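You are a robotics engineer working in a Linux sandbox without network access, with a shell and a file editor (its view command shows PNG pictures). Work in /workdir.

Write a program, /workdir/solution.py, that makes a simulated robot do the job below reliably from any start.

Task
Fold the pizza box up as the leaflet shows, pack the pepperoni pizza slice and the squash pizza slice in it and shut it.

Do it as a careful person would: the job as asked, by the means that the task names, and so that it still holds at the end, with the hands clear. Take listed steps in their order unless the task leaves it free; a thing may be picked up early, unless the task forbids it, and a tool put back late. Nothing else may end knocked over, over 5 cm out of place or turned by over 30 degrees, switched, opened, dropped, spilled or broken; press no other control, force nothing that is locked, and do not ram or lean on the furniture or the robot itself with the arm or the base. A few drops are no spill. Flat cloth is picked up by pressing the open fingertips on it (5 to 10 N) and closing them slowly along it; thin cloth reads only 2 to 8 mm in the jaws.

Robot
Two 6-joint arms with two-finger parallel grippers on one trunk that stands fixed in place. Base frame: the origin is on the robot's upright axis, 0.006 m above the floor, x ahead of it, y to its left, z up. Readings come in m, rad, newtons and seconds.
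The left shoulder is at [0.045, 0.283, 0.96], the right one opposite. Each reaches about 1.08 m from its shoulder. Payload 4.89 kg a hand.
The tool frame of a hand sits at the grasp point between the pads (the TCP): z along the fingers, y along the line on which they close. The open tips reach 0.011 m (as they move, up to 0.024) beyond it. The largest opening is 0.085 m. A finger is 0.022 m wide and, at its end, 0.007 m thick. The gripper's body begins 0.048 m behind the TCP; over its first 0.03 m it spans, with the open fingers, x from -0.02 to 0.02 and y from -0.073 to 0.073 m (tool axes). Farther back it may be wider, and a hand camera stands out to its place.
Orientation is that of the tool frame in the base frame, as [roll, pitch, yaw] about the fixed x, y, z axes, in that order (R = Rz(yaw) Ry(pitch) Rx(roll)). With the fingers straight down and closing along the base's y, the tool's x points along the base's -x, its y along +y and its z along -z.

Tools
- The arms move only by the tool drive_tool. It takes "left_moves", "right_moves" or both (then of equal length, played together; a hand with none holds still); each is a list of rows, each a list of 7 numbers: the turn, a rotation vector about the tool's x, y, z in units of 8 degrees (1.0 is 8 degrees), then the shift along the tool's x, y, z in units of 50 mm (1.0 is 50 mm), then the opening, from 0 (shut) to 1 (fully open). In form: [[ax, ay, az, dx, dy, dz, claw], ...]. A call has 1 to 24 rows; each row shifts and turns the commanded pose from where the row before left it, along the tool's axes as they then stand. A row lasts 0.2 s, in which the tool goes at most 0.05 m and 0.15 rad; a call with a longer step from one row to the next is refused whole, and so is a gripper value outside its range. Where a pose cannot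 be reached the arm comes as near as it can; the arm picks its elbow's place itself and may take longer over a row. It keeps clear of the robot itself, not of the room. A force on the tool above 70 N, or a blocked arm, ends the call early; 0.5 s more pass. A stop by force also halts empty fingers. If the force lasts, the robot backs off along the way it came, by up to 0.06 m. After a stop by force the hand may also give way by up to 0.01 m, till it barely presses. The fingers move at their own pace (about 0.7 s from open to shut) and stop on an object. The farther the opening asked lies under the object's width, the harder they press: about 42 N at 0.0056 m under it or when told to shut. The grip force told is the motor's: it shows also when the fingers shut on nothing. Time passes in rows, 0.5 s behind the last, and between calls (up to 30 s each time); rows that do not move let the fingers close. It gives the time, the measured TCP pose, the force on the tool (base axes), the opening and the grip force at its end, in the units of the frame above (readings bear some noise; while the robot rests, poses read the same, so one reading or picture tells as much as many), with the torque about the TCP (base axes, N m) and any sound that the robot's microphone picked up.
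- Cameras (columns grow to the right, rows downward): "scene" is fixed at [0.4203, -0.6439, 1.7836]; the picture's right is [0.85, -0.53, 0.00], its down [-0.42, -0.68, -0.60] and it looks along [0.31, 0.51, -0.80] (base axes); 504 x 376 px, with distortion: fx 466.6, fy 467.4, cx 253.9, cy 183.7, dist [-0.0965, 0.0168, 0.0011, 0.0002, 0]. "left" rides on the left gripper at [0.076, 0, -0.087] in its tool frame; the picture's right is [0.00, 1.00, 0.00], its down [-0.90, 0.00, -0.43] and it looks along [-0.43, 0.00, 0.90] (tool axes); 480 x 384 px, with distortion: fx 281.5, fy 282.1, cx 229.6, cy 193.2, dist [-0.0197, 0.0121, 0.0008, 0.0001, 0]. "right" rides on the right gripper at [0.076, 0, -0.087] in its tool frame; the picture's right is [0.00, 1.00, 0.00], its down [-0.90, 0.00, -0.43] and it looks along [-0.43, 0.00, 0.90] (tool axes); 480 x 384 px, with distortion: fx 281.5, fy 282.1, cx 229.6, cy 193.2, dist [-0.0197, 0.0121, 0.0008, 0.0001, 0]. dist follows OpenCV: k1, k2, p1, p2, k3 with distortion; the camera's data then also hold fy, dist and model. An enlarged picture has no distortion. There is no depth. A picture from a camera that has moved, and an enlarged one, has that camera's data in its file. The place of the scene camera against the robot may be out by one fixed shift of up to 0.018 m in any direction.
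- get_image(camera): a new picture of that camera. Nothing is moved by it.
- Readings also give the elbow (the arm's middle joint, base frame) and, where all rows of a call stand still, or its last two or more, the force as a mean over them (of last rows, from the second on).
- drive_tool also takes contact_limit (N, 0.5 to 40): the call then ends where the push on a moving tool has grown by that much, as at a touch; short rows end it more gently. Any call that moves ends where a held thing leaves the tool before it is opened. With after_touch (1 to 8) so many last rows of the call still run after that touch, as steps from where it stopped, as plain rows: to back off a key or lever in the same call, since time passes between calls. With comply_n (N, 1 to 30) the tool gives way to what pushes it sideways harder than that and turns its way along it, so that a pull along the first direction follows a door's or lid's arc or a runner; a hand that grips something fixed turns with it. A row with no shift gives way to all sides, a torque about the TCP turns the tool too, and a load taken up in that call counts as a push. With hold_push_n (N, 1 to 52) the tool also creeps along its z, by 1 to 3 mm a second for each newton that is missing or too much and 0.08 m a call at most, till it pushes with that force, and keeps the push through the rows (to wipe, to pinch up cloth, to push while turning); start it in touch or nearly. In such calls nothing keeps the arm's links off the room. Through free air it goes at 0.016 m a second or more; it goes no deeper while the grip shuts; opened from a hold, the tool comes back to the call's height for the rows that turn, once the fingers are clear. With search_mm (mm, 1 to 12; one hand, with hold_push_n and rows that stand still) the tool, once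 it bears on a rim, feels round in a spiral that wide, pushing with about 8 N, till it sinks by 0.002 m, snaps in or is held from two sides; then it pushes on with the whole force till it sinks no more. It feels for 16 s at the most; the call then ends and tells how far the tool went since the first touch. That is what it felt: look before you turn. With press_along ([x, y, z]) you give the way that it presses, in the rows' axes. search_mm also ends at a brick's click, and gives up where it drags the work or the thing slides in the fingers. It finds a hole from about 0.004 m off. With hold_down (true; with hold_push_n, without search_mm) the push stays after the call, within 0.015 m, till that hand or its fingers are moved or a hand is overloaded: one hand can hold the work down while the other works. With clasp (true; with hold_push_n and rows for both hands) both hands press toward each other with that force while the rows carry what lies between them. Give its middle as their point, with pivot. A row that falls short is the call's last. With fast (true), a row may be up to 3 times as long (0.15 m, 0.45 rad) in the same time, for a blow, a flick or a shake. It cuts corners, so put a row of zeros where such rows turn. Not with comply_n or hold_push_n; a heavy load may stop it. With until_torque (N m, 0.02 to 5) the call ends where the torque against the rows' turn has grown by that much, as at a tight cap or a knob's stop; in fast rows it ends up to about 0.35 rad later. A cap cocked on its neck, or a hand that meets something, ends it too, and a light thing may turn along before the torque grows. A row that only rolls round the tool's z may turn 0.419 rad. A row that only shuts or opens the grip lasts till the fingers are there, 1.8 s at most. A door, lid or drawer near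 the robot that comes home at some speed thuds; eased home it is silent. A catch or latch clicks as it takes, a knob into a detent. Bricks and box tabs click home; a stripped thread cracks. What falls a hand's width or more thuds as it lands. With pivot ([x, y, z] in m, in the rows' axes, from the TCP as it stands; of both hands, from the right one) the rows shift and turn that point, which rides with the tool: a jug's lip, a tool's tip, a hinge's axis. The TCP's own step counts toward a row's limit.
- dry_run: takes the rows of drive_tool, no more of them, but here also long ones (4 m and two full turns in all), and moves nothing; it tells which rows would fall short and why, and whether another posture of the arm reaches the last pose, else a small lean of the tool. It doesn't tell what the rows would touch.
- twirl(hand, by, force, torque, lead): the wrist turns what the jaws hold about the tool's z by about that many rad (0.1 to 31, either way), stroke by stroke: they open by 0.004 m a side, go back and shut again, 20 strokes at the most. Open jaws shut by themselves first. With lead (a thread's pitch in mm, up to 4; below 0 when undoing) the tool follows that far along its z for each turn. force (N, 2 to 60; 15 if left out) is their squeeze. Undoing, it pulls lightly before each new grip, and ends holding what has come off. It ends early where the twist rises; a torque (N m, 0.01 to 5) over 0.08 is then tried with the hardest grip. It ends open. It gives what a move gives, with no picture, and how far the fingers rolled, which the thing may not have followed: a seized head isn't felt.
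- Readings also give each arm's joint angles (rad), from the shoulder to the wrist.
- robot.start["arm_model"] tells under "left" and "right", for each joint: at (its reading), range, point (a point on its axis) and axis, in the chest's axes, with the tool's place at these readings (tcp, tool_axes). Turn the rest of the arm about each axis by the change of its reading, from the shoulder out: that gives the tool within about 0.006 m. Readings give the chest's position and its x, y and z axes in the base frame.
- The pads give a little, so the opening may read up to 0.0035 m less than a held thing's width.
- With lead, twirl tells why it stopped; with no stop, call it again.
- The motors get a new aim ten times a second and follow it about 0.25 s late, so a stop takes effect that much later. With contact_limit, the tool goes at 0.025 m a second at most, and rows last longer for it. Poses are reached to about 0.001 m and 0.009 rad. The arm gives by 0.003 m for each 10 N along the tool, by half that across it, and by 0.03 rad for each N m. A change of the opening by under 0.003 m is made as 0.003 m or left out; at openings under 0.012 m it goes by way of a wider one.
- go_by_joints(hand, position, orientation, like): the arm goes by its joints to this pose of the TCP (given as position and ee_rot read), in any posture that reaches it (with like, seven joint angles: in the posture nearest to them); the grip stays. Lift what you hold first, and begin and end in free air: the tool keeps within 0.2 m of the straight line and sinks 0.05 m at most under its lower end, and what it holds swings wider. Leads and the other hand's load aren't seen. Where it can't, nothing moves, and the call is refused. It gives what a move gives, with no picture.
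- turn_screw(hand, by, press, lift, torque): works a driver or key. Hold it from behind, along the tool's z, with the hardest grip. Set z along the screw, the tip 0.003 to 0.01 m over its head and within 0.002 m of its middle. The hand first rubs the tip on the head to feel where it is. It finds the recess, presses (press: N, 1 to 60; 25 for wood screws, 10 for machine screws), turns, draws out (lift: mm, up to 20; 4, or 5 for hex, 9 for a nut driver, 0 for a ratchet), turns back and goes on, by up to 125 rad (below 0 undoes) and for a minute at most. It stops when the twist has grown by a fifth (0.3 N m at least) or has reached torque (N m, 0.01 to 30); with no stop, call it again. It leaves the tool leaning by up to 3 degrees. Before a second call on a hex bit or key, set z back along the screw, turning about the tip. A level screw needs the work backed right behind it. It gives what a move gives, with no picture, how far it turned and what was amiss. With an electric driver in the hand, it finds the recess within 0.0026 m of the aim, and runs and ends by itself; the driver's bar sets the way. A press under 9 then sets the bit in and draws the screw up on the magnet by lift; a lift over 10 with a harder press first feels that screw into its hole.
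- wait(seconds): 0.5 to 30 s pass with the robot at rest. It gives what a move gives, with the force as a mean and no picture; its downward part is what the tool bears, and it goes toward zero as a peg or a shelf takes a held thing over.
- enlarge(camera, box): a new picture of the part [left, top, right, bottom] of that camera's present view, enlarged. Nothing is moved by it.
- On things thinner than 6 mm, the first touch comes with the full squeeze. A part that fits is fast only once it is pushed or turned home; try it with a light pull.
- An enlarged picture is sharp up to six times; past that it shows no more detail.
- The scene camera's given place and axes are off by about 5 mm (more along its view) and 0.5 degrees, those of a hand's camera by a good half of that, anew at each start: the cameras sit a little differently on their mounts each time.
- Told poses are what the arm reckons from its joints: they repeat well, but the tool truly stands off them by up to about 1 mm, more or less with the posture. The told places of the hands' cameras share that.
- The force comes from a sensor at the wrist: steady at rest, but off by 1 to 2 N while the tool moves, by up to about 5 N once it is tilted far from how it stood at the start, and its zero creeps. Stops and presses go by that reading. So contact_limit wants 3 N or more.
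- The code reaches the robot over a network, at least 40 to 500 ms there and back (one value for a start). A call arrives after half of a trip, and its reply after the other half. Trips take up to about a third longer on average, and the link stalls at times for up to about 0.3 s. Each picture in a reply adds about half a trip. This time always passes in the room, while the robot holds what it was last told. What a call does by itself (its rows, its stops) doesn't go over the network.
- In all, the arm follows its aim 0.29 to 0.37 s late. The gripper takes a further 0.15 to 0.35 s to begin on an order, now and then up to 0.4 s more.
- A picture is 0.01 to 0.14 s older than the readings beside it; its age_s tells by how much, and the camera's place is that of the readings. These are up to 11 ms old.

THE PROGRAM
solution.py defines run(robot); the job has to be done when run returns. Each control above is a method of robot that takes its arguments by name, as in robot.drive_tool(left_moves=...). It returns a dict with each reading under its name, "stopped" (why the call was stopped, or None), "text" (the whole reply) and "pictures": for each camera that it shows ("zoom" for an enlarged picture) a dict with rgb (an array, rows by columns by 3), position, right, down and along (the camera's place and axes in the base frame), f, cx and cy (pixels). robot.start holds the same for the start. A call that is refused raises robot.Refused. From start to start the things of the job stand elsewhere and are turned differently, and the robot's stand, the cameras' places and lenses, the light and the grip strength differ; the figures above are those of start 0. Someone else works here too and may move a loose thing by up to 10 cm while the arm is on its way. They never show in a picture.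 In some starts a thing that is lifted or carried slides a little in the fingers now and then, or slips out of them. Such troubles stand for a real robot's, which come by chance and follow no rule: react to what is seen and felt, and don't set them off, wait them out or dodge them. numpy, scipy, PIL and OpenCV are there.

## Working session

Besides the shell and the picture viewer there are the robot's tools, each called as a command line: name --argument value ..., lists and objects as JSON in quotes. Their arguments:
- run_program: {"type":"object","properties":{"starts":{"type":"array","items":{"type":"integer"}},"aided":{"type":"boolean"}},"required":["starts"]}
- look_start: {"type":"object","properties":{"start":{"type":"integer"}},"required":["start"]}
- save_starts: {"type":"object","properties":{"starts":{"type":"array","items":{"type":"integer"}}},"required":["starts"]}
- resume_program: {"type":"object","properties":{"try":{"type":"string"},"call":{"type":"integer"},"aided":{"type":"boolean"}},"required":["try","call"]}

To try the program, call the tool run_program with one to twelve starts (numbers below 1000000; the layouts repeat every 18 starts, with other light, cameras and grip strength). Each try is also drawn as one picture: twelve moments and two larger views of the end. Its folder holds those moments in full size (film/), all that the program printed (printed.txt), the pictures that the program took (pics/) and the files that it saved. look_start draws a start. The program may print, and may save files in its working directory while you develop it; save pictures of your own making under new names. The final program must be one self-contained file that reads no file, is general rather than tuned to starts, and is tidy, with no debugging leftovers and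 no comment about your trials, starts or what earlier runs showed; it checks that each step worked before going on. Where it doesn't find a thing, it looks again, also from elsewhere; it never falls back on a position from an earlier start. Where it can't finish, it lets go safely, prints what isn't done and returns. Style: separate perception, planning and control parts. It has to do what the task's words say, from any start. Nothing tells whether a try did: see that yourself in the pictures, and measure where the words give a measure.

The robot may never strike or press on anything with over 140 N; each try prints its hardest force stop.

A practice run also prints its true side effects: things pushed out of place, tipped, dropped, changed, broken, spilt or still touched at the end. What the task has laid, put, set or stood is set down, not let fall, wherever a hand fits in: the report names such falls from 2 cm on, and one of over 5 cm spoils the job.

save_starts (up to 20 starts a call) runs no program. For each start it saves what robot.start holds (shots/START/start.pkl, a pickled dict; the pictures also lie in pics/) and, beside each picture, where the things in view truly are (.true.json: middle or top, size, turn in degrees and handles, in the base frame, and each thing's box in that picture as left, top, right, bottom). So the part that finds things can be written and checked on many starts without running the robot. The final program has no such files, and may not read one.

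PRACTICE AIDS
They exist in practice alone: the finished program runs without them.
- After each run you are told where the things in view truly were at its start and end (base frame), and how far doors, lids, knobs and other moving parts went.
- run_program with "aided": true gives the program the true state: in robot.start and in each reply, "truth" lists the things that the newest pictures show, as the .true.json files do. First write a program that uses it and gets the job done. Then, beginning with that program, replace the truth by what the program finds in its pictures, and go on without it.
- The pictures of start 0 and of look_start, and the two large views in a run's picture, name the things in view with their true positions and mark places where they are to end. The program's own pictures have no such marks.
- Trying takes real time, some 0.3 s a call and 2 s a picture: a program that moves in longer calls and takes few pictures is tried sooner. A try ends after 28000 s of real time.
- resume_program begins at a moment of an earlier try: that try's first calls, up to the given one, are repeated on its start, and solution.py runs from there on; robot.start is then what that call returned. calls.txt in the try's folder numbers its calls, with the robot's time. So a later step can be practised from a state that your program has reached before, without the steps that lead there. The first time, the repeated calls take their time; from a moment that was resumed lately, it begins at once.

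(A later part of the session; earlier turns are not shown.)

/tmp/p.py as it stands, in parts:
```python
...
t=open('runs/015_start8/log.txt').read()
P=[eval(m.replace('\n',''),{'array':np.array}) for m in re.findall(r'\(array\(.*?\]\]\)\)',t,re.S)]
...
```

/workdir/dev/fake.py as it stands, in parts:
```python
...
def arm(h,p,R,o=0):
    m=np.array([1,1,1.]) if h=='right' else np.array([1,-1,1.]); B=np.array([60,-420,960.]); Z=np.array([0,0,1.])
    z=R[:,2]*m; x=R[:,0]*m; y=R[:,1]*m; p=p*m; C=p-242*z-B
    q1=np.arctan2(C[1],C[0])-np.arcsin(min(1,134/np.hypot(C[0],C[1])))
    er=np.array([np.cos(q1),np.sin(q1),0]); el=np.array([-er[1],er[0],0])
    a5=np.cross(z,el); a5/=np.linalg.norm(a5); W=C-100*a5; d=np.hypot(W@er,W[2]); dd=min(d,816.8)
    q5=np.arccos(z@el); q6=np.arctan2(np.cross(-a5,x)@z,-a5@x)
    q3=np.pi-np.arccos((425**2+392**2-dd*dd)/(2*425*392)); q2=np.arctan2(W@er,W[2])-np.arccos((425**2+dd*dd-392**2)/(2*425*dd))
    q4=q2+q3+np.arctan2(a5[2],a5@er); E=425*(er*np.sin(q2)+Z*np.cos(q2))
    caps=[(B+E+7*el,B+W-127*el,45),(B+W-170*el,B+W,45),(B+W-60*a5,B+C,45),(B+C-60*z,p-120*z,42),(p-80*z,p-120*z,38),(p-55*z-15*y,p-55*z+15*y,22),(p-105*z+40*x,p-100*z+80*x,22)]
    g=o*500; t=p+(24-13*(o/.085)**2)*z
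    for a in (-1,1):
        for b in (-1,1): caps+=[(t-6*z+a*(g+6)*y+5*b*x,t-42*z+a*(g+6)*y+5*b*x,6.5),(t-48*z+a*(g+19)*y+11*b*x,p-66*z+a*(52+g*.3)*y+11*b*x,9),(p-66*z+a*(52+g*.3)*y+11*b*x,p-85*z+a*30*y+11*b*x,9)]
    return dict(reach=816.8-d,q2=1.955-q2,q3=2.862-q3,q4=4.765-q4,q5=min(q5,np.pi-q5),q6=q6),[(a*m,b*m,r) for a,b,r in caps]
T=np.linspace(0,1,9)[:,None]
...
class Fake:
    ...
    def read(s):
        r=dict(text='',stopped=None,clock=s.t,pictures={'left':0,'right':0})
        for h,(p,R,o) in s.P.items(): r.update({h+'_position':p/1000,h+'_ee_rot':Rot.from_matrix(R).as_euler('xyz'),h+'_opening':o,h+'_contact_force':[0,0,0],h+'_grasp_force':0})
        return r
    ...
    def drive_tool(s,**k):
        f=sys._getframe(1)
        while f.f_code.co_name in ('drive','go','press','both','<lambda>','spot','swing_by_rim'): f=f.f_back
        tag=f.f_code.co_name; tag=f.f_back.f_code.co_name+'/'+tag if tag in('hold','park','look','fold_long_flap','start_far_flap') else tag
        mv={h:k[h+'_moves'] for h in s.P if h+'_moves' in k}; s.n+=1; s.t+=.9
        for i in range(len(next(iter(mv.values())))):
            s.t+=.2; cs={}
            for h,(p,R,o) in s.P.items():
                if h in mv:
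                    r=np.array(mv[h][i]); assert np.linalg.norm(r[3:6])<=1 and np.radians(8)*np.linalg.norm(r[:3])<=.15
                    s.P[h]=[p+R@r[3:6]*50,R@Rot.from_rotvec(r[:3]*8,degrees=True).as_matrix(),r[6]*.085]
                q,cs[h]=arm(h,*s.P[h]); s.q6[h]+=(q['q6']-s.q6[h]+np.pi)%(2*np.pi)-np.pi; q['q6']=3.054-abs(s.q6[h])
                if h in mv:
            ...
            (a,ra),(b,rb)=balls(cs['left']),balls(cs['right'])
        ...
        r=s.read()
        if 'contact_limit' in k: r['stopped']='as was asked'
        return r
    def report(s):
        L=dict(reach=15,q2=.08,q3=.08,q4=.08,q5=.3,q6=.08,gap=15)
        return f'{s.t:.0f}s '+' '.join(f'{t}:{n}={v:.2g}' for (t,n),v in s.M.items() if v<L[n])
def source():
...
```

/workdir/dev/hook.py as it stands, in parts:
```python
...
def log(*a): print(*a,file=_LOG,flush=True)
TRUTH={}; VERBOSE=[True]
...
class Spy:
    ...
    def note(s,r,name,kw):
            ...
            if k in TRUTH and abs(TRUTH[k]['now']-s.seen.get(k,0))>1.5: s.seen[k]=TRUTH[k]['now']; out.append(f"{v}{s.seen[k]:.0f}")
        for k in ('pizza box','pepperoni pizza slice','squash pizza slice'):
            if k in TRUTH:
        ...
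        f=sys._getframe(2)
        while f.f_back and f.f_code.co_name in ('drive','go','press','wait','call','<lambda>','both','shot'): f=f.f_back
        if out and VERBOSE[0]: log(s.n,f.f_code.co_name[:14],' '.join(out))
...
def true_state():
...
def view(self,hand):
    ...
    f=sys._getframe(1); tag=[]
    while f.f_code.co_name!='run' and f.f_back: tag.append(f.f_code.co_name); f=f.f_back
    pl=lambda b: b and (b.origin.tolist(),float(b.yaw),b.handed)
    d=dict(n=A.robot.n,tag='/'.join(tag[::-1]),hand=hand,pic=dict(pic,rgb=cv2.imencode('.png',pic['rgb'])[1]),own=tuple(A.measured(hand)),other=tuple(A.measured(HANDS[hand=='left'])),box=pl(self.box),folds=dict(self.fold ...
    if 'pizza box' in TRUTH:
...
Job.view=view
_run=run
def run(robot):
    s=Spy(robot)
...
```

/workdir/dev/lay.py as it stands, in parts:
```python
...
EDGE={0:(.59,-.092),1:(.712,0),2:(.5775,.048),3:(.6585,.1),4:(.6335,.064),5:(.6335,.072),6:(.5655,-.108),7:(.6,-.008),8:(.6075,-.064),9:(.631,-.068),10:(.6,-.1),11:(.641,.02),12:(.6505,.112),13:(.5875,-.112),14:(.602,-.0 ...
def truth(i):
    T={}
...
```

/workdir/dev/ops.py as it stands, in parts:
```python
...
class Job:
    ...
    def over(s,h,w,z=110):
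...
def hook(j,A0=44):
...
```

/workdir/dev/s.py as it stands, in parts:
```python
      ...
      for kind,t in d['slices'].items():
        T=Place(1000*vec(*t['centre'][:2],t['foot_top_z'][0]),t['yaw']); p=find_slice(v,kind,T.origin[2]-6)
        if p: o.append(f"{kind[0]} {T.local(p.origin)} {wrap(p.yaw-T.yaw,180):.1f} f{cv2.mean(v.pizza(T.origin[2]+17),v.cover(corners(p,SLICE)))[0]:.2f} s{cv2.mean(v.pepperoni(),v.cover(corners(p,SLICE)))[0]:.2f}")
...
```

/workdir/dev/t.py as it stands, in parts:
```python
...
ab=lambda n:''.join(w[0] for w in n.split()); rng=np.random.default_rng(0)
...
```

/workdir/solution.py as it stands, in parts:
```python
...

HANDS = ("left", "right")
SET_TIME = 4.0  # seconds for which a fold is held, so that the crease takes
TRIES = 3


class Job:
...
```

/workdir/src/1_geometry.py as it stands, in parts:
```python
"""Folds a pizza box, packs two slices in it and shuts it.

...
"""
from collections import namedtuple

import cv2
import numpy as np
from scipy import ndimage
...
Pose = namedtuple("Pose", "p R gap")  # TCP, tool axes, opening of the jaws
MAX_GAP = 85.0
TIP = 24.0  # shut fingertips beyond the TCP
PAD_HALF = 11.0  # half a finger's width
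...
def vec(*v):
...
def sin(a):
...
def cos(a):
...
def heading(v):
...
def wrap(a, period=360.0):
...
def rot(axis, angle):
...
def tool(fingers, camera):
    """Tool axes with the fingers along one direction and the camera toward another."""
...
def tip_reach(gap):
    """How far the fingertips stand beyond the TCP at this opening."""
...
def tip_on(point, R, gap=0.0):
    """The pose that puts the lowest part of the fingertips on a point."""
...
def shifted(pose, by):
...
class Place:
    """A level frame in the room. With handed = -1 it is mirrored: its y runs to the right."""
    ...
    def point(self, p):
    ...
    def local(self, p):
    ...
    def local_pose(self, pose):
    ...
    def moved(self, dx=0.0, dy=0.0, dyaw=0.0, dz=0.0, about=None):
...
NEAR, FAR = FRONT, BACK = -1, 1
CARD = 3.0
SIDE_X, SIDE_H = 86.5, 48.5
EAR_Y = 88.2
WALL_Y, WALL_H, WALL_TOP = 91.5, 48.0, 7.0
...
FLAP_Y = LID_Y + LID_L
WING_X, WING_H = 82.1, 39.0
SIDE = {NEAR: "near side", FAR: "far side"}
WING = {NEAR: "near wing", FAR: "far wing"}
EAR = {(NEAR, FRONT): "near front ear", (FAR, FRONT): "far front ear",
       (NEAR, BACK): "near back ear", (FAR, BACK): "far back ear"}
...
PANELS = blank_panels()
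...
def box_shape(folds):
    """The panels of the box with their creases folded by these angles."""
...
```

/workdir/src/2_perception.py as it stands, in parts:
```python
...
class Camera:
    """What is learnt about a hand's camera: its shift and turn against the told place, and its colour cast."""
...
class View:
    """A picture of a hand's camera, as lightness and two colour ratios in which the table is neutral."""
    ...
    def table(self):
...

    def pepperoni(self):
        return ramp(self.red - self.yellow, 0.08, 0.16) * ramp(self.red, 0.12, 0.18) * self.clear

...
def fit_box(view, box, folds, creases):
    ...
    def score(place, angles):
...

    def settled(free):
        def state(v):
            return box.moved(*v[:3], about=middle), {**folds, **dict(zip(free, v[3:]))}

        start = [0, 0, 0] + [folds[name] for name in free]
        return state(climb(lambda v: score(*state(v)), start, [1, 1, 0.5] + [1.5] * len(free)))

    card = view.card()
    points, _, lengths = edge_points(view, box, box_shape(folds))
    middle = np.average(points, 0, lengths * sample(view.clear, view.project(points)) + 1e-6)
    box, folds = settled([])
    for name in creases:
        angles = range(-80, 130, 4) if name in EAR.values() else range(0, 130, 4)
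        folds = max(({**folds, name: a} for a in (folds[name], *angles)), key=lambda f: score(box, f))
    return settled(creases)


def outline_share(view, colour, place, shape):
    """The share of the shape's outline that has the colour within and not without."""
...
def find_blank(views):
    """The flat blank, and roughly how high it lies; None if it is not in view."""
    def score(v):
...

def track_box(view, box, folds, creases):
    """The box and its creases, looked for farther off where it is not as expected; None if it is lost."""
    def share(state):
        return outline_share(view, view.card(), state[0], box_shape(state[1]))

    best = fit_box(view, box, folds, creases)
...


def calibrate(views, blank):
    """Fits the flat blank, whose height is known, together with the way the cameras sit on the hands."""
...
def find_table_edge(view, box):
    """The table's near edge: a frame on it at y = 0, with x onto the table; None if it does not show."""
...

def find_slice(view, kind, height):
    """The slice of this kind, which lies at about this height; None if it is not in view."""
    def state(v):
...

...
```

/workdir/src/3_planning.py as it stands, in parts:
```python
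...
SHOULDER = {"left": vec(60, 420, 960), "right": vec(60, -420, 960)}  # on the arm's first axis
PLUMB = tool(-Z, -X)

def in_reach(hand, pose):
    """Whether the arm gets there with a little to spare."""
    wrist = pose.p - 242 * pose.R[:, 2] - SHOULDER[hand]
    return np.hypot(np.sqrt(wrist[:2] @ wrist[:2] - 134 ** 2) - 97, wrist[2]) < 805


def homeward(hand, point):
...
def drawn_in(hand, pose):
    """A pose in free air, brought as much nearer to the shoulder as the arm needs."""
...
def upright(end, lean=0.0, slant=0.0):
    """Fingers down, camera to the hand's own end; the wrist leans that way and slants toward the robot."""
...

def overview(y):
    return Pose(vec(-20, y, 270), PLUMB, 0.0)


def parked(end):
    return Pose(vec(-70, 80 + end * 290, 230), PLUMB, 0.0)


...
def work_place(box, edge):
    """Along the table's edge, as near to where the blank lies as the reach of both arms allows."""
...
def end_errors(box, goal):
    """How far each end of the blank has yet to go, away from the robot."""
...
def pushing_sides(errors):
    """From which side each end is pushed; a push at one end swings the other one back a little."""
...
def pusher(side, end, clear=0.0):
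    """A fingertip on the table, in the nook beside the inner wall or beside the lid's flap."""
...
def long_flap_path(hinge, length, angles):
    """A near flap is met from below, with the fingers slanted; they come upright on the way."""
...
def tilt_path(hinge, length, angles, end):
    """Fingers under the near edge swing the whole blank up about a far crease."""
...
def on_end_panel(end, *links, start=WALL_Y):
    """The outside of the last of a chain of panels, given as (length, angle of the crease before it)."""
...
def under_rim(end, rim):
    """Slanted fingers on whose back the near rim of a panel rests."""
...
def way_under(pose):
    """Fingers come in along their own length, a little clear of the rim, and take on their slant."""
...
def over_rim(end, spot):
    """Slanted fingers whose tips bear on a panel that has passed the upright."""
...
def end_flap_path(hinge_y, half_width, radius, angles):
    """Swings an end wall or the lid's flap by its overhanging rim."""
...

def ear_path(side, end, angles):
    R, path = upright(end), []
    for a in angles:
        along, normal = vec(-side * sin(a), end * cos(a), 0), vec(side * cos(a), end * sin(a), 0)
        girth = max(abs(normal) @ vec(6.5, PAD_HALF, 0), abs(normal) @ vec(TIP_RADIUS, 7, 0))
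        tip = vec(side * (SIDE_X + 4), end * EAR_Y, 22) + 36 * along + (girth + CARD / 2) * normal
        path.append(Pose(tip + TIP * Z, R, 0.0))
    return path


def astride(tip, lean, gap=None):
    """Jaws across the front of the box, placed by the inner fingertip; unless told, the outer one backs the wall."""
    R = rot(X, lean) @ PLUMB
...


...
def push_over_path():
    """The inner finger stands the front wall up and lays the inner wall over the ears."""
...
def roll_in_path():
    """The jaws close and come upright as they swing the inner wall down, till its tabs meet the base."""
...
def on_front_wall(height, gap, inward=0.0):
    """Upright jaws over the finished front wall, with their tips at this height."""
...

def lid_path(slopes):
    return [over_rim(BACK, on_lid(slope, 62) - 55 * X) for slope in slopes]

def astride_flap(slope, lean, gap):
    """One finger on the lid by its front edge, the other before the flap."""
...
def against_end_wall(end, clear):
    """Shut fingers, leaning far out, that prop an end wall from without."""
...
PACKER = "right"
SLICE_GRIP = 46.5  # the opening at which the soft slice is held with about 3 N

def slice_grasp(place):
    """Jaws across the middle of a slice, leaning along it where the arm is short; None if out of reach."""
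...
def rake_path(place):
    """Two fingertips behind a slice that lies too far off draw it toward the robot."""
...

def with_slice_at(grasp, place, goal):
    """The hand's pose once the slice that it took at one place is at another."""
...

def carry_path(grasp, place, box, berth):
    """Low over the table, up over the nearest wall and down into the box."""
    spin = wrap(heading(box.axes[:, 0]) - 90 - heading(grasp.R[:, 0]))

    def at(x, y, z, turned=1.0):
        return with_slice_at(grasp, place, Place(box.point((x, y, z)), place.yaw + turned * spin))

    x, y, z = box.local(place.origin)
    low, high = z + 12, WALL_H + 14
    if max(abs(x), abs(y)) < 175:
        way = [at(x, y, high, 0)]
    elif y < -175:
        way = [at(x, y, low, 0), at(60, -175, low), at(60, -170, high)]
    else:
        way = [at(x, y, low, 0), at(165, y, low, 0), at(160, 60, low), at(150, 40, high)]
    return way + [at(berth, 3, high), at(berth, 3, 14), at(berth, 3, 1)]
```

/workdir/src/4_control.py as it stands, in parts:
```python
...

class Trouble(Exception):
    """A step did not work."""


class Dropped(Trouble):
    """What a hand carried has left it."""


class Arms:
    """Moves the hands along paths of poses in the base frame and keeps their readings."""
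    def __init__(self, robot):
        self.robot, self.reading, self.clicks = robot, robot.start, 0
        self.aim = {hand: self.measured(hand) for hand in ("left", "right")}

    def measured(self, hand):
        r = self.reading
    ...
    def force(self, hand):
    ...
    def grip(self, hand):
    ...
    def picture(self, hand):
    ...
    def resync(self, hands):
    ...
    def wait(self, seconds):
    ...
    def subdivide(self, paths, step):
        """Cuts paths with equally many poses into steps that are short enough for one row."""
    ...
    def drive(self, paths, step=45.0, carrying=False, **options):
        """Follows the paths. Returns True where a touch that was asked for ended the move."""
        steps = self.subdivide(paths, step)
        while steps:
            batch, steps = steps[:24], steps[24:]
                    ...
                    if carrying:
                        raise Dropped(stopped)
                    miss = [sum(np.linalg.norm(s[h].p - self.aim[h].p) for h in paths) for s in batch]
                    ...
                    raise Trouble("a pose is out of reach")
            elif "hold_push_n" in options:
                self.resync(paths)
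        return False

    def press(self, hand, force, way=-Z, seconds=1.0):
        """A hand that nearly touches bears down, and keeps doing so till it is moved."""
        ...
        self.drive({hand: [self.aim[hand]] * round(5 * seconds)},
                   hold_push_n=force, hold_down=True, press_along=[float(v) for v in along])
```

```bash
cd /workdir
python3 - <<'E'
p='src/2_perception.py'; s=open(p).read()
s=s.replace('''    card = view.card()
    points, _, lengths''','''    def scanned(name):
        angles = folds[name], *range(-80 if name in EAR.values() else 0, 130, 4)
        return max(({**folds, name: a} for a in angles), key=lambda tried: score(box, tried))

    card = view.card()
    points, _, lengths''')
s=s.replace('''    box, folds = settled([])
    for name in creases:
        angles = range(-80, 130, 4) if name in EAR.values() else range(0, 130, 4)
        folds = max(({**folds, name: a} for a in (folds[name], *angles)), key=lambda f: score(box, f))
    return settled(creases)''','''    for name in creases:
        if PANELS[name].hinge[0] == 0:
            folds = scanned(name)
    box, folds = settled([])
    for name in creases:
        folds = scanned(name)
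    return settled(creases)''')
s=s.replace('''    def state(v):
        return place.moved(*v[:2] + v[3] * sight[:2] / sight[2], *v[2:])
''','''    def state(v):
        rise = np.clip(v[3], -leeway, leeway)
        return place.moved(*v[:2] + rise * sight[:2] / sight[2], v[2], rise)
''').replace('''def find_slice(view, kind, height):
    """The slice of this kind, which lies at about this height; None if it is not in view."""''','''def find_slice(view, kind, height, leeway=0.0):
    """The slice of this kind, whose underside is at about this height; None if it is not in view."""''')
s=s.replace('''def track_box(view, box, folds, creases):
    """The box and its creases, looked for farther off where it is not as expected; None if it is lost."""
    def share(state):
        return outline_share(view, view.card(), state[0], box_shape(state[1]))
''','''def box_share(view, box, folds):
    return outline_share(view, view.card(), box, box_shape(folds))


def track_box(view, box, folds, creases):
    """The box and its creases, looked for farther off where it is not as expected; None if it is lost."""
    def share(state):
        return box_share(view, *state)
''')
open(p,'w').write(s)

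p='src/3_planning.py'; s=open(p).read()
s=s.replace('''def in_reach(hand, pose):
    """Whether the arm gets there with a little to spare."""
    wrist = pose.p - 242 * pose.R[:, 2] - SHOULDER[hand]
    return np.hypot(np.sqrt(wrist[:2] @ wrist[:2] - 134 ** 2) - 97, wrist[2]) < 805
''','''def wrist(hand, pose):
    """How far out from the shoulder and how far above it the wrist stands, in the plane of the arm."""
    x, y, z = pose.p - 242 * pose.R[:, 2] - SHOULDER[hand]
    return np.sqrt(max(x * x + y * y - 134 ** 2, 0)), z


def in_reach(hand, pose):
    """Whether the arm gets there with a little to spare."""
    out, up = wrist(hand, pose)
    return np.hypot(out - 97, up) < 805


def steepened(hand, pose):
    """Slanted fingers, set as much more upright as keeps the wrist off the shoulder."""
    while wrist(hand, pose)[0] < 270 and pose.R[0, 2] > 0:
        pose = pose._replace(R=rot(Y, 1) @ pose.R)
    return pose
''')
s=s.replace('''def overview(y):
    return Pose(vec(-20, y, 270), PLUMB, 0.0)
''','''def overview(y, height=280.0):
    return Pose(vec(-8, y, height), PLUMB, 0.0)
''').replace("80 + end * 290, 230)","80 + end * 300, 260)")
old=s[s.index('def ear_path'):s.index('def astride(')]
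s=s.replace(old,'''def ear_path(side, end, angles):
    """The outer finger swings an ear; the inner one holds the end wall flat while the ear crosses its rim."""
    gap, path = 55.0, []
    for a in angles:
        along, normal = vec(-side * sin(a), end * cos(a), 0), vec(side * cos(a), end * sin(a), 0)
        hinge = vec(side * (SIDE_X + 2), end * EAR_Y, np.interp(a, (-45, -20, 20, 45), (22, 0, 0, 22)))
        finger = hinge + 36 * along + (abs(normal) @ vec(6, PAD_HALF, 0) + CARD / 2) * normal
        path.append(Pose(finger + vec(-side * (gap / 2 + 6), 0, tip_reach(gap)), upright(end), gap))
    return path


''')
old=s[s.index('def lid_path'):s.index('def astride_flap')]
s=s.replace(old,'''def lid_path(wall, lid):
    """From these angles on, stands the back wall up and lowers the lid till its flap is over the front wall."""
    stages = [(w, lid) for w in np.linspace(wall - 12, 90, 7)] + [(90, a) for a in np.linspace(lid, 68, 5)[1:]]
    return [under_rim(BACK, on_end_panel(BACK, (WALL_H, w), (95, a)) - 84 * X) if w + a < 85 else
            over_rim(BACK, on_end_panel(BACK, (WALL_H, w), (60, a)) - 60 * X) for w, a in stages]


''')
s=s.replace('''def with_slice_at(''','''def slice_view(place):
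    return drawn_in(PACKER, Pose(place.origin + 170 * Z, tool(-Z, homeward(PACKER, place.origin)), MAX_GAP))


def with_slice_at(''')
old=s[s.index('def carry_path'):]
s=s.replace(old,'''def carry_path(grasp, place, box, berth):
    """Low over the table, up over the nearest wall and down into the box, to just above its floor."""
    spin = wrap(box.yaw - 90 - heading(grasp.R[:, 0]))

    def at(x, y, z, turned=1.0):
        return with_slice_at(grasp, place, Place(box.point((x, y, z)), place.yaw + turned * spin))

    x, y, z = box.local(place.origin)
    low, high = 35, WALL_H + 12
    if max(abs(x), abs(y)) < 175:
        way = [at(x, y, high, 0)]
    elif y < -175:
        way = [at(x, y, low, 0), at(60, -178, low), at(60, -172, high)]
    else:
        way = [at(x, y, low, 0), at(170, y, low, 0), at(165, 60, low), at(155, 40, high)]
    return [at(x, y, z + 8, 0)] + way + [at(*berth, high), at(*berth, 12)]


def in_berth(place, box, berth):
    return max(abs(box.local(place.origin)[:2] - berth)) < 9 and abs(wrap(place.yaw - box.yaw - 90, 180)) < 9
''')
s=s.replace('''SLICE_GRIP = 46.5''','''BERTHS = {"pepperoni": (35, 2), "squash": (-33, 2)}
SLICE_GRIP = 46.0''')
open(p,'w').write(s)

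p='src/4_control.py'; s=open(p).read()
s=s.replace('''        self.robot, self.reading, self.clicks = robot, robot.start, 0
        self.aim = {hand: self.measured(hand) for hand in ("left", "right")}
''','''        self.robot, self.reading, self.clicks = robot, robot.start, 0
        self.aim = {hand: self.measured(hand) for hand in HANDS}
        self.pressing = set()
''').replace('''

class Trouble(Exception):''','''
HANDS = ("left", "right")


class Trouble(Exception):''').replace('''class Dropped(Trouble):
    """What a hand carried has left it."""


''','').replace('raise Dropped(stopped)','raise Trouble("the load slipped from the fingers")')
s=s.replace('''        steps = self.subdivide(paths, step)
        while''','''        for hand in self.pressing & set(paths):
            self.let_up(hand)
        steps = self.subdivide(paths, step)
        while''')
s=s.replace('''            elif "hold_push_n" in options:
                self.resync(paths)
''','')
s=s.replace('''press_along=[float(v) for v in along])
''','''press_along=[float(v) for v in along])
        self.resync([hand])
        self.pressing.add(hand)

    def let_up(self, hand):
        """Ends a press. The robot's aim lies deeper than the hand, so it is read anew in free air."""
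        self.pressing.discard(hand)
        self.drive({hand: [shifted(self.aim[hand], z * Z) for z in (6, 12, 20, 32, 32)]})
        self.resync([hand])
''')
open(p,'w').write(s)
E
cat > src/5_job.py <<'E'

# ======================================================================== the job

SET_TIME = 4.0  # seconds for which a fold is held, so that the crease takes
TRIES = 3


class Job:
    """The steps. Each one looks before it acts and checks its result, so that it can be tried again."""

    def __init__(self, robot):
        self.arms = Arms(robot)
        self.cameras = {hand: Camera() for hand in HANDS}
        self.box = self.edge = None
        self.folds = dict.fromkeys(PANELS, 0.0)

    # ---- moves in the frame of the box

    def hand(self, end):
        return "left" if end * self.box.handed > 0 else "right"

    def at(self, end):
        return self.box.local_pose(self.arms.aim[self.hand(end)])

    def truly_at(self, end):
        return self.box.local_pose(self.arms.measured(self.hand(end)))

    def go(self, end, *poses, **options):
        hand = self.hand(end)
        return self.arms.drive({hand: [steepened(hand, self.box.pose(p)) for p in poses]}, **options)

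    def hop(self, end, goal):
        """The way to a pose over the top of the box."""
        height = max(100, 55 + max(slab.outline[:, 2].max() for slab in box_shape(self.folds)))
        return [shifted(p, max(0.0, height - p.p[2]) * Z) for p in (self.at(end), goal)] + [goal]

    def fly(self, end, pose):
        """Goes to a pose high in the air, or as near to it as the arm reaches."""
        pose, now = self.box.local_pose(drawn_in(self.hand(end), self.box.pose(pose))), self.at(end)
        if np.linalg.norm(pose.p - now.p) > 20 or not np.allclose(pose.R, now.R, atol=0.1) or pose.gap != now.gap:
            self.go(end, *self.hop(end, pose))

    def park(self, end):
        self.fly(end, parked(end))

    def hold(self, end, x, y, R, force=18.0):
        """Pins the card to the table with shut fingers."""
        hand, spot = self.hand(end), tip_on(vec(x, y, CARD / 2), R)
        if self.arms.force(hand)[2] > force / 2 and np.linalg.norm(self.at(end).p - spot.p) < 15:
            return
        self.park(-end)
        self.go(end, *self.hop(end, shifted(spot, 16 * Z)), *[shifted(spot, z * Z) for z in (9, 5, 2)])
        self.arms.press(hand, force, vec(-0.2, 0, -1))
        if self.arms.force(hand)[2] < force / 2 or abs(self.at(end).p[2] - spot.p[2]) > 8:
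            raise Trouble("the finger does not pin the card")

    def sink(self, end, goal):
        """Makes up for the give of the arm, till the fingers truly are as low as the goal."""
        for depth in np.arange(2, 17, 2):
            self.go(end, *[shifted(goal, -depth * Z)] * 3)
            if self.truly_at(end).p[2] < goal.p[2] + 0.5:
                break

    def swing_by_rim(self, end, path):
        outside, beside = way_under(path[0])
        self.go(end, *self.hop(end, outside))
        self.go(end, beside, *path, step=14)

    def withdraw(self):
        """Lets go and draws both hands out along their fingers, the one that pins the card last."""
        for hand in sorted(HANDS, key=lambda h: h in self.arms.pressing):
            pose = self.arms.measured(hand)
            if pose.gap > 3 and self.arms.grip(hand) > 1:
                pose = pose._replace(gap=min(pose.gap + 14, MAX_GAP))
                self.arms.drive({hand: [pose] * 3})
            if self.box and pose.p[2] < self.box.origin[2] + 200:
                out = shifted(pose, -70 * pose.R[:, 2])
                self.arms.drive({hand: [steepened(hand, shifted(out, z * Z)) for z in (0, 60)]}, step=15)
        if self.box:
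            for end in sorted((FRONT, BACK), key=lambda e: -self.at(e).p[2]):
                self.park(end)

    # ---- looking

    def view(self, hand):
        other = HANDS[hand == "left"]
        return View(self.arms.picture(hand), self.cameras[hand], self.arms.measured(hand), self.arms.measured(other))

    def look(self, end, y, *creases):
        """Finds the box anew from above, with the angles of these creases."""
        for pose in (overview(y), overview(80, 360), overview(80 + end * 120, 400)):
            self.fly(end, pose)
            seen = track_box(self.view(self.hand(end)), self.box, self.folds, creases)
            if seen:
                self.box, self.folds = seen
                return
            if self.hand(-end) not in self.arms.pressing:
                self.park(-end)
        raise Trouble("the box is not to be seen")

    def survey(self):
        """Finds the blank, the table's height and edge, and how the cameras sit on the hands."""
        for x, y, z in ((640, 0, 1120), (700, 100, 1180), (700, -100, 1180)):
            self.arms.drive({"left": [Pose(vec(x, y + 160, z), PLUMB, 0.0)] * 3,
                             "right": [Pose(vec(x, y - 220, z), PLUMB, 0.0)] * 3})
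            views = [self.view(hand) for hand in HANDS]
            self.box = find_blank(views)
            if self.box:
                break
        else:
            raise Trouble("the blank is not to be seen")
        views = []
        for end in (BACK, FRONT):
            self.park(-end)
            for pose in (Pose(vec(0, 80 + end * 200, 200), upright(end), 0.0), overview(80 + end * 100, 380),
                         overview(80 + end * 20)):
                self.fly(end, pose)
                views.append(self.view(self.hand(end)))
        if min(box_share(view, self.box, self.folds) for view in views) < 0.4:
            raise Trouble("the blank has been moved")
        self.go(FRONT, Pose(vec(-30, -50, TIP + 22), PLUMB, 0.0))
        self.arms.press(self.hand(FRONT), 8, seconds=4)
        self.box = calibrate(views, self.box.moved(dz=self.truly_at(FRONT).p[2] - TIP - 1))

    def find_edge(self):
        for back in (70, 130, 10):
            self.fly(FRONT, self.box.local_pose(Pose(self.box.origin + vec(-back, 0, 330), PLUMB, 0.0)))
            edge = find_table_edge(self.view(self.hand(FRONT)), self.box)
            if edge:
                break
        else:
            raise Trouble("the table's edge is not to be seen")
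        from_above = Pose(vec(90, edge.local(self.box.origin)[1] - 60, 300), PLUMB, 0.0)
        self.fly(FRONT, self.box.local_pose(edge.pose(from_above)))
        self.edge = find_table_edge(self.view(self.hand(FRONT)), self.box) or edge

    # ---- sliding

    def push(self, goal):
        """Fingertips gliding on the table push the blank by its two ends."""
        def both(poses, **options):
            self.arms.drive({self.hand(end): poses(sides[end], end) for end in sides}, **options)

        start, sides = self.box, pushing_sides(end_errors(self.box, goal))
        shift, turn = goal.origin - start.origin, goal.yaw - start.yaw
        way = [start.moved(t * shift[0], t * shift[1], t * turn) for t in np.linspace(0, 1, 5)]
        both(lambda side, end: [start.pose(p) for p in self.hop(end, shifted(pusher(side, end, 12), 30 * Z))])
        if min(box_share(self.view(hand), start, self.folds) for hand in HANDS) < 0.0:
            return
        both(lambda side, end: [start.pose(shifted(pusher(side, end, 12), z * Z)) for z in (6, 2, 0, 0)]
             + [place.pose(pusher(side, end)) for place in way], step=10)
        both(lambda side, end: [goal.pose(shifted(pusher(side, end, 6), z * Z)) for z in (1, 50)])
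        self.box = goal

    def slide_to_edge(self):
        self.find_edge()
        self.look(FRONT, 40)
        goal = work_place(self.box, self.edge)
        for _ in range(5):
            if max(map(abs, end_errors(self.box, goal).values())) < 7 and abs(goal.local(self.box.origin)[1]) < 20:
                return
            self.push(goal)
            self.park(BACK)
            self.look(FRONT, 40)
        raise Trouble("the blank does not come to the table's edge")

    # ---- folding

    def start_far_flap(self, presser, hinge, lift_y, width):
        """Pins a far flap to the table and tilts the blank, so that the flap stands up a little afterward."""
        R = rot(X, -presser * 15) @ rot(Z, presser * 25) @ tool(-Z, X)
        self.hold(presser, hinge[0] + 24, hinge[1], R, 20.0)
        up = tilt_path(vec(hinge[0], lift_y, 0), 2 * hinge[0] + width, np.linspace(-3, 60, 9), -presser)
        self.swing_by_rim(-presser, up)
        self.arms.wait(SET_TIME)
        self.go(-presser, *(way_under(up[0]) + up)[::-1], step=30)

    def fold_long_flap(self, name, y, width, least):
        """Folds a side or a wing nearly flat, till it stays at the least angle."""
        hinge = vec(PANELS[name].hinge[0], y, 0)
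        side, ears = np.sign(hinge[0]), [ear for ear in PANELS if PANELS[ear].parent == name]
        self.hold(FRONT, 0, y - 35, upright(FRONT, 35))
        self.look(BACK, y + 75)
        for _ in range(TRIES):
            start = self.folds[name] + (8 if side == FAR and self.folds[name] < 45 else -8)
            path = long_flap_path(hinge, width, np.linspace(start, 160, 13))
            if side == NEAR:
                self.swing_by_rim(BACK, path)
            else:
                self.go(BACK, *self.hop(BACK, shifted(path[0], 20 * X)))
                self.go(BACK, *path, step=14)
            self.sink(BACK, shifted(path[-1], vec(side * 2, 0, -3)))
            self.arms.wait(SET_TIME)
            self.go(BACK, *long_flap_path(hinge, width, np.linspace(145, 75, 5)), step=20)
            self.folds.update({name: 95}, **dict.fromkeys(ears, -35))
            self.look(BACK, y + 75, name, *ears)
            if self.folds[name] >= least:
                return
            if self.folds[name] < 65:
                self.folds.update(dict.fromkeys([name, *ears], 0.0))
                break
        raise Trouble(f"the {name} does not stay up")

    def fold_side(self, side):
        if side == FAR and self.folds[SIDE[FAR]] < 65:
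            self.start_far_flap(FRONT, vec(SIDE_X, 0, 0), 30, SIDE_H)
            self.folds.update({SIDE[FAR]: 21, "back wall": 3, "lid": -1.3})
        self.fold_long_flap(SIDE[side], 20, SIDE_H, 86)

    def fold_wing(self, side):
        if side == FAR and self.folds[WING[FAR]] < 65:
            self.start_far_flap(BACK, vec(WING_X, 255, 0), 205, WING_H)
            self.folds.update({WING[FAR]: 21, "back wall": 0, "lid": 0})
        self.fold_long_flap(WING[side], 240, WING_H, 93)

    def fold_ears(self, end):
        self.hold(-end, 0, -end * 20, upright(-end, 35))
        self.look(end, end * 95)
        for more in (0, 6, 12, None):
            due = [side for side in (FAR, NEAR) if self.folds[EAR[side, end]] < 70]
            if not due:
                return
            if more is None:
                raise Trouble("an ear does not stay in")
            for side in due:
                stop = (160 if end == BACK else 147) + more
                path = ear_path(side, end, np.linspace(-65, stop, 16))
                self.go(end, *self.hop(end, path[0]))
                self.go(end, *path, step=16)
                self.arms.wait(SET_TIME)
                self.go(end, *ear_path(side, end, np.linspace(stop - 20, 75, 4)))
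                self.folds[EAR[side, end]] = 88
            self.look(end, end * 95, *SIDE.values(), EAR[NEAR, end], EAR[FAR, end])

    def raise_end_wall(self, end, name):
        path = end_flap_path(end * WALL_Y, 84, 62, np.linspace(-8, 86, 8))
        self.swing_by_rim(end, path)
        self.folds[name] = 45
        self.arms.wait(SET_TIME)
        self.go(end, *path[:2:-1], shifted(path[3], -45 * X))

    def straighten_sides(self):
        for side in (NEAR, FAR):
            a, b = (Pose(vec(side * x, -55, 32 + TIP), upright(FRONT, 15), 0.0) for x in (130, 97))
            self.go(FRONT, *self.hop(FRONT, a))
            self.go(FRONT, b, b, b, a, step=12)

    def roll_over(self):
        path = push_over_path()
        self.go(FRONT, *self.hop(FRONT, shifted(path[0], -25 * Y)))
        self.go(FRONT, *path, step=8)
        for pose in roll_in_path():
            self.go(FRONT, pose, pose)
        self.go(FRONT, *[on_front_wall(4, 14, 5)] * 4)
        for height, inward in ((4, 2), (5, 0), (8, 0), (11, 0)):
            self.go(FRONT, *[on_front_wall(height, 0, inward)] * 4)
            if self.truly_at(FRONT).gap < 11.5:
                break
        self.go(FRONT, *[on_front_wall(3, 0)] * 2)
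        pinched = 7 < self.truly_at(FRONT).gap < 11.5
        self.go(FRONT, on_front_wall(4, 40))
        self.go(FRONT, on_front_wall(70, 40))
        return pinched

    def seat_tabs(self):
        """Presses on top of the doubled wall till both tabs have clicked into their slots."""
        for x in (0, 45, -25):
            self.go(FRONT, *[shifted(on_front_wall(z, 0), x * X) for z in (70, 70, 70, 58, 53)])
            self.arms.press(self.hand(FRONT), 32, seconds=1.4)
            if self.arms.clicks >= 2:
                break

    def fold_front_wall(self):
        self.hold(BACK, 0, 20, upright(BACK, 35))
        self.look(FRONT, -95, "front wall")
        if self.folds["front wall"] < 35:
            self.raise_end_wall(FRONT, "front wall")
        self.straighten_sides()
        if self.folds["front wall"] < 80 and not self.roll_over():
            raise Trouble("the inner wall does not come down")
        self.folds.update(dict.fromkeys(("front wall", "wall top", "inner wall", *SIDE.values()), 90))
        self.seat_tabs()
        self.park(FRONT)
        self.look(BACK, 60, "front wall")
        if self.folds["front wall"] < 80:
            raise Trouble("the front wall springs open")

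    def fold_flap(self):
        for stop in (140, 150, 160):
            self.hold(FRONT, 0, 255, upright(FRONT, 35), 22)
            path = end_flap_path(FLAP_Y, 68, 28, np.linspace(-15, stop, 11))
            self.swing_by_rim(BACK, path)
            self.arms.wait(SET_TIME)
            self.go(BACK, path[-3], shifted(path[-3], 30 * Y))
            self.folds.update({"flap": 76, "back wall": 2.5, "lid": -1.3})
            self.park(BACK)
            self.look(FRONT, 150, "flap")
            if self.folds["flap"] > 62:
                return
        raise Trouble("the lid's flap does not stay up")

    def raise_back_wall(self):
        self.hold(FRONT, 0, -10, upright(FRONT, 20))
        self.raise_end_wall(BACK, "back wall")
        self.park(BACK)
        self.look(FRONT, 0, "back wall")
        if self.folds["back wall"] < 22:
            raise Trouble("the back wall does not stay up")

    # ---- packing

    def spot(self, kind, pose=None):
        """Looks for a slice that lies on the table, on the board or in the box."""
        if pose:
            self.arms.drive({PACKER: [pose] * 2})
        return find_slice(self.view(PACKER), kind, self.box.origin[2] + 5, 7)

    def locate(self, kind):
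        for x, y in ((740, -350), (680, -120), (680, -560), (850, -200), (850, -500), (620, 80)):
            place = self.spot(kind, drawn_in(PACKER, Pose(vec(x, y, self.box.origin[2] + 330), PLUMB, MAX_GAP)))
            if place:
                self.fly(-self.box.handed, self.box.local_pose(slice_view(place)))
                place = self.spot(kind)
            if place:
                return place
        raise Trouble(f"the {kind} slice is not to be seen")

    def reach_for(self, kind):
        """Brings the open jaws over a slice, following it for as long as it is found elsewhere."""
        place = None
        for _ in range(8):
            place = place or self.locate(kind)
            grasp = slice_grasp(place)
            if grasp is None:
                path, place = rake_path(place), None
                self.arms.drive({PACKER: [shifted(path[0], 30 * Z), path[0]]})
                self.arms.drive({PACKER: path[1:]}, step=10)
                continue
            before, place = place, self.spot(kind, shifted(grasp, 60 * Z))
            if place and np.linalg.norm(place.origin - before.origin) < 15 and slice_grasp(place):
                return place
        raise Trouble(f"the {kind} slice cannot be reached")

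    def take(self, kind):
        """Feels for what the slice lies on and grips it gently just above that."""
        place = self.reach_for(kind)
        grasp = slice_grasp(place)
        if max(abs(self.box.local(place.origin))) < SIDE_X:
            place.origin[2] = self.box.origin[2] + CARD / 2
            grasp = slice_grasp(place)._replace(gap=62.0)
            self.arms.drive({PACKER: [shifted(grasp, 60 * Z)] * 2})
        else:
            self.arms.drive({PACKER: [shifted(grasp, 20 * Z)] * 2})
            if not self.arms.drive({PACKER: [shifted(grasp, -25 * Z)]}, step=2, contact_limit=3.5):
                raise Trouble("the fingers feel nothing under the slice")
            felt = self.arms.measured(PACKER).p[2] - tip_on(place.origin, grasp.R, grasp.gap).p[2]
            if felt > 9:
                raise Trouble("a finger came down on something")
            place, grasp = place.moved(dz=felt), shifted(grasp, felt * Z)
        self.arms.drive({PACKER: [grasp] * 2}, step=8)
        seen = find_slice(self.view(PACKER), kind, place.origin[2])
        if not seen or np.linalg.norm(seen.origin - place.origin) > 12:
            raise Trouble(f"the {kind} slice is not between the fingers")
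        self.arms.drive({PACKER: [grasp._replace(gap=57.0)] * 2})
        self.arms.drive({PACKER: [grasp._replace(gap=SLICE_GRIP)] * 3})
        return place, self.arms.aim[PACKER]

    def carry(self, kind, place, grasp):
        end, path = -self.box.handed, carry_path(grasp, place, self.box, BERTHS[kind])
        self.arms.drive({PACKER: path[:1]}, step=4)
        self.arms.drive({PACKER: path[1:]}, step=22, carrying=True)
        held = find_slice(self.view(PACKER), kind, self.box.origin[2] + 12)
        slid = np.clip(self.box.local(held.origin)[1] - BERTHS[kind][1], -20, 20) if held else 0.0
        self.go(end, shifted(self.at(end), vec(0, -slid, -2)), shifted(self.at(end), vec(0, -slid, -11)), step=4)
        self.go(end, *[self.at(end)._replace(gap=58.0)] * 3)
        self.go(end, shifted(self.at(end), 60 * Z), step=15)

    def packed(self, kind):
        self.look(-self.box.handed, 0, "back wall")
        place = find_slice(self.view(PACKER), kind, self.box.origin[2] + CARD / 2)
        return place is not None and in_berth(place, self.box, BERTHS[kind])

    def pack(self, kind):
        self.park(self.box.handed)
        if not self.packed(kind):
            self.carry(kind, *self.take(kind))
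            if not self.packed(kind):
                raise Trouble(f"the {kind} slice does not lie in its place")

    # ---- shutting

    def lower_lid(self):
        """One hand props the front wall while the other brings the lid down; then the first takes the lid over."""
        self.go(FRONT, *self.hop(FRONT, against_end_wall(FRONT, 25)), against_end_wall(FRONT, 6),
                against_end_wall(FRONT, 0))
        self.swing_by_rim(BACK, lid_path(self.folds["back wall"], self.folds["lid"]))
        self.folds.update({"back wall": 90, "lid": 68})
        clear = against_end_wall(FRONT, 40)
        self.go(FRONT, clear, shifted(clear, 110 * Z), shifted(astride_flap(19, 22, 34), 45 * Z))
        self.view(self.hand(FRONT))
        self.go(FRONT, astride_flap(19, 22, 34), step=12)
        self.go(BACK, shifted(self.at(BACK), 40 * Z))

    def prop_back_wall(self):
        self.go(BACK, *self.hop(BACK, against_end_wall(BACK, 30)))
        self.go(BACK, against_end_wall(BACK, 0), step=8)

    def lid_slope(self):
        self.park(BACK)
        self.look(FRONT, 0, "back wall", "lid")
        return 180 - self.folds["back wall"] - self.folds["lid"]

    def shut(self):
        if self.lid_slope() > 10:
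            self.lower_lid()
            self.prop_back_wall()
            for stage in ((19, 35, 26), (19, 48, 19), (14, 48, 19), (8, 48, 19), (4, 22, 19), (0, 0, 19)):
                self.go(FRONT, *[astride_flap(*stage)] * 2, step=6)
            self.folds.update({"lid": 90, "flap": 90})
        else:
            self.prop_back_wall()
        self.go(FRONT, *[on_front_wall(z, 0, 5) for z in (70, 70, 70, 58, 53)])
        self.arms.press(self.hand(FRONT), 18)
        self.go(BACK, *[against_end_wall(BACK, -4)] * 3, against_end_wall(BACK, 30), step=8)
        if self.lid_slope() > 3:
            raise Trouble("the lid does not stay down")

    def push_back(self):
        """Pushes the box fully onto the table."""
        a, b = (Pose(vec(x, 0, 15 + TIP), PLUMB, MAX_GAP) for x in (-125, -25))
        self.go(FRONT, *self.hop(FRONT, a))
        self.go(FRONT, b, shifted(b, -15 * X), step=8)
        self.box = Place(self.box.point(74 * X), self.box.yaw, self.box.handed)
        self.lid_slope()

    def steps(self):
        return [
            ("find the blank", self.survey),
            ("slide the blank to the table's edge", self.slide_to_edge),
            *[(f"fold up the {SIDE[side]}", partial(self.fold_side, side)) for side in (FAR, NEAR)],
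            ("fold in the back ears", partial(self.fold_ears, BACK)),
            ("fold in the front ears", partial(self.fold_ears, FRONT)),
            ("roll the front wall over the ears", self.fold_front_wall),
            *[(f"fold up the {WING[side]}", partial(self.fold_wing, side)) for side in (FAR, NEAR)],
            ("fold up the lid's flap", self.fold_flap),
            ("raise the back wall", self.raise_back_wall),
            *[(f"pack the {kind} slice", partial(self.pack, kind)) for kind in BERTHS],
            ("shut the lid", self.shut),
            ("push the box back onto the table", self.push_back),
        ]

    def attempt(self, step):
        """Tries a step a few times. Returns None once it has worked, else the last trouble."""
        trouble = None
        for _ in range(TRIES):
            try:
                if trouble and self.edge:
                    self.look(FRONT, 60)
                return step()
            except Trouble as caught:
                trouble = caught
            with suppress(Trouble):
                self.withdraw()
        return trouble


def run(robot):
    job = Job(robot)
    steps = job.steps()
    for number, (_, step) in enumerate(steps):
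        trouble = job.attempt(step)
        if trouble:
            print(f"Gave up because {trouble}. Not done: " + "; ".join(name for name, _ in steps[number:]) + ".")
            return
    print("The box is folded, packed and shut.")
E
python3 - <<'E'
p='/workdir/src/1_geometry.py'; s=open(p).read()
s=s.replace("from collections import namedtuple\n","from collections import namedtuple\nfrom contextlib import suppress\nfrom functools import partial\n"); open(p,'w').write(s)
p='/workdir/dev/hook.py'; s=open(p).read()
s=s.replace("mount=self.mounts[hand],","mount=self.cameras[hand].mount,cast=self.cameras[hand].cast,")
s=s.replace("while f.f_code.co_name!='run' and f.f_back","while f.f_code.co_name not in('run','attempt') and f.f_back")
s=s.replace("'both','shot')","'both','shot','let_up')")
s=s.replace("_run=run\n",'''_track=track_box
def track_box(view,box,folds,creases):
    r=_track(view,box,folds,creases); ab=lambda n:''.join(w[0] for w in n.split())
    if r is None: log('  LOST')
    elif 'pizza box' in TRUTH:
        b,f=true_state(); e=np.r_[b.local(r[0].origin)[:2],wrap(r[0].yaw-b.yaw)]; bad=[c for c in creases if abs(r[1][c]-f[c])>4]
        if bad or (abs(e)>(2.5,2.5,1)).any(): log('  look err',e,*[f"{ab(c)} {r[1][c]:.0f}/{f[c]:.0f}" for c in bad])
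    else: log('  look',r[0].origin[:2],f'{r[0].yaw:.1f} {box_share(view,*r):.2f}',*[f"{ab(c)} {r[1][c]:.0f}" for c in creases])
    return r
Trouble.__init__=lambda s,m: (log('TROUBLE',m),Exception.__init__(s,m))[1]
_att=Job.attempt
def attempt(self,step):
    n=self.arms.robot.n; k=getattr(self,'k',0); self.k=k+1; log('==',k,self.steps()[k][0],'call',n,'t',self.arms.reading['clock'])
    pl=lambda b: b and (b.origin.tolist(),float(b.yaw),b.handed)
    pickle.dump(dict(n=n,box=pl(self.box),edge=pl(self.edge),folds=self.folds,cams={h:vars(c) for h,c in self.cameras.items()},aim={h:tuple(p) for h,p in self.arms.aim.items()},pressing=self.arms.pressing,clicks=self.arms.clicks,z=TRUTH.get('z')),open(f'state{k}.pkl','wb'))
    return _att(self,step)
Job.attempt=attempt
def resumed(robot,state,k,stop=99):
    S=pickle.loads(state); job=Job(robot); job.k=k; job.box=Place(*S['box']); job.edge=S['edge'] and Place(*S['edge']); job.folds=S['folds']; robot.n=S['n']
    for h in HANDS: vars(job.cameras[h]).update(S['cams'][h]); job.arms.aim[h]=Pose(*S['aim'][h])
    job.arms.pressing=S['pressing']; job.arms.clicks=S['clicks']
    if S['z']: TRUTH['z']=S['z']
    for name,step in job.steps()[k:stop]:
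        if job.attempt(step): return print('gave up',name)
    return job
_run=run
''')
open(p,'w').write(s)
p='/workdir/dev/lay.py'; s=open(p).read(); s=s.replace("def truth","EDGE={k:(a+.021,b) for k,(a,b) in EDGE.items()}\ndef truth"); open(p,'w').write(s)
p='/workdir/dev/fake.py'; s=open(p).read()
s=s.replace("return dict(reach=816.8-d,","return dict(Cr=C@er-255,reach=816.8-d,").replace("L=dict(reach=15,","L=dict(Cr=5,reach=10,")
s=s.replace("h+'_opening':o,h+'_contact_force':[0,0,0]","h+'_opening':o or .009*(sys._getframe(4).f_code.co_name=='roll_over'),h+'_contact_force':[0,0,s.F.get(h,0)]").replace("s.M={};","s.M={}; s.F={};")
s=s.replace("s.n+=1; s.t+=.9","s.n+=1; s.t+=.9; s.F.update({h:k.get('hold_push_n',0) for h in mv})")
s=s.replace("('drive','go','press','both','<lambda>','spot','swing_by_rim')","('drive','go','press','both','<lambda>','spot','swing_by_rim','fly','let_up')")
s=s.replace("        if 'contact_limit' in k: r['stopped']='as was asked'","        if 'contact_limit' in k: s.P['right'][0]+=(0,0,12); r=s.read(); r['stopped']='as was asked'\n        if k.get('hold_push_n')==32: r['text']='click click'")
s=s.replace("sys._getframe(4).f_code.co_name=='roll_over'","s.n>0 and sys._getframe(4).f_code.co_name=='roll_over'")
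open(p,'w').write(s)
E
cat > dev/res.sh <<'E'
#!/bin/bash
# dev/res.sh RUN STEP [STOP] [extra.py]: builds solution.py that resumes RUN at step STEP; prints the call number
cd /workdir; python3 - "$@" <<'P'
import sys,pickle
b=open(f'runs/{sys.argv[1]}/state{sys.argv[2]}.pkl','rb').read(); print('call',pickle.loads(b)['n'])
open('/tmp/res.py','w').write(f"\n_run=lambda s: resumed(s,{b!r},{sys.argv[2]},{sys.argv[3] if len(sys.argv)>3 else 99})\n")
P
./build.sh dev/hook.py /tmp/res.py $4
E
chmod +x dev/res.sh
cat > dev/f.py <<'E'
import sys; sys.path.insert(0,'dev')
from fake import *
from lay import *
G=source(); globals().update(G)
for i in map(int,sys.argv[1:] or range(18)):
    T=truth(i); b=T['pizza box']; h=1 if abs(b['yaw'])<90 else -1; B=Place(1000*np.array(b['centre']),wrap(b['yaw'],180),h); e=EDGE[i]
    S={k:Place(1000*vec(*T[k+' pizza slice']['centre'][:2],T[k+' pizza slice']['foot_top_z'][0]),T[k+' pizza slice']['yaw']) for k in ('pepperoni','squash')}
    def rake(p,_r=rake_path):
        path=_r(p); p.origin[:2]+=(path[2].p-path[1].p)[:2]*.85; return path
    def carry(g,p,b,berth,_c=carry_path):
        S[[k for k in BERTHS if BERTHS[k]==berth][0]]=Place(b.point((*berth,1.5)),b.yaw+90); return _c(g,p,b,berth)
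    G.update(View=lambda *a:0,box_share=lambda *a:1,track_box=lambda v,b,f,c:(b,f),find_blank=lambda *a:B,calibrate=lambda *a:B,find_table_edge=lambda *a:Place((1000*e[0],0,B.origin[2]),-np.degrees(np.arctan(e[1])),h),find_slice=lambda v,k,*a:S[k],rake_path=rake,carry_path=carry,print=lambda m:m[0]=='T' or print(m))
    f=Fake(); run(f); print(i,f.report())
E
(python3 dev/f.py 0 1 2 3 4 5 6 7 8 & python3 dev/f.py 9 10 11 12 13 14 15 16 17; wait) 2>&1 | tail -30
```

```text
0 552s 
1 553s fold_side/fold_long_flap:reach=2.8
2 552s 
3 557s 
4 557s 
5 551s 
6 552s 
7 550s 
8 552s 
9 552s 
10 557s 
11 554s 
12 553s 
13 554s 
14 551s 
15 552s 
16 573s 
17 573s 
```

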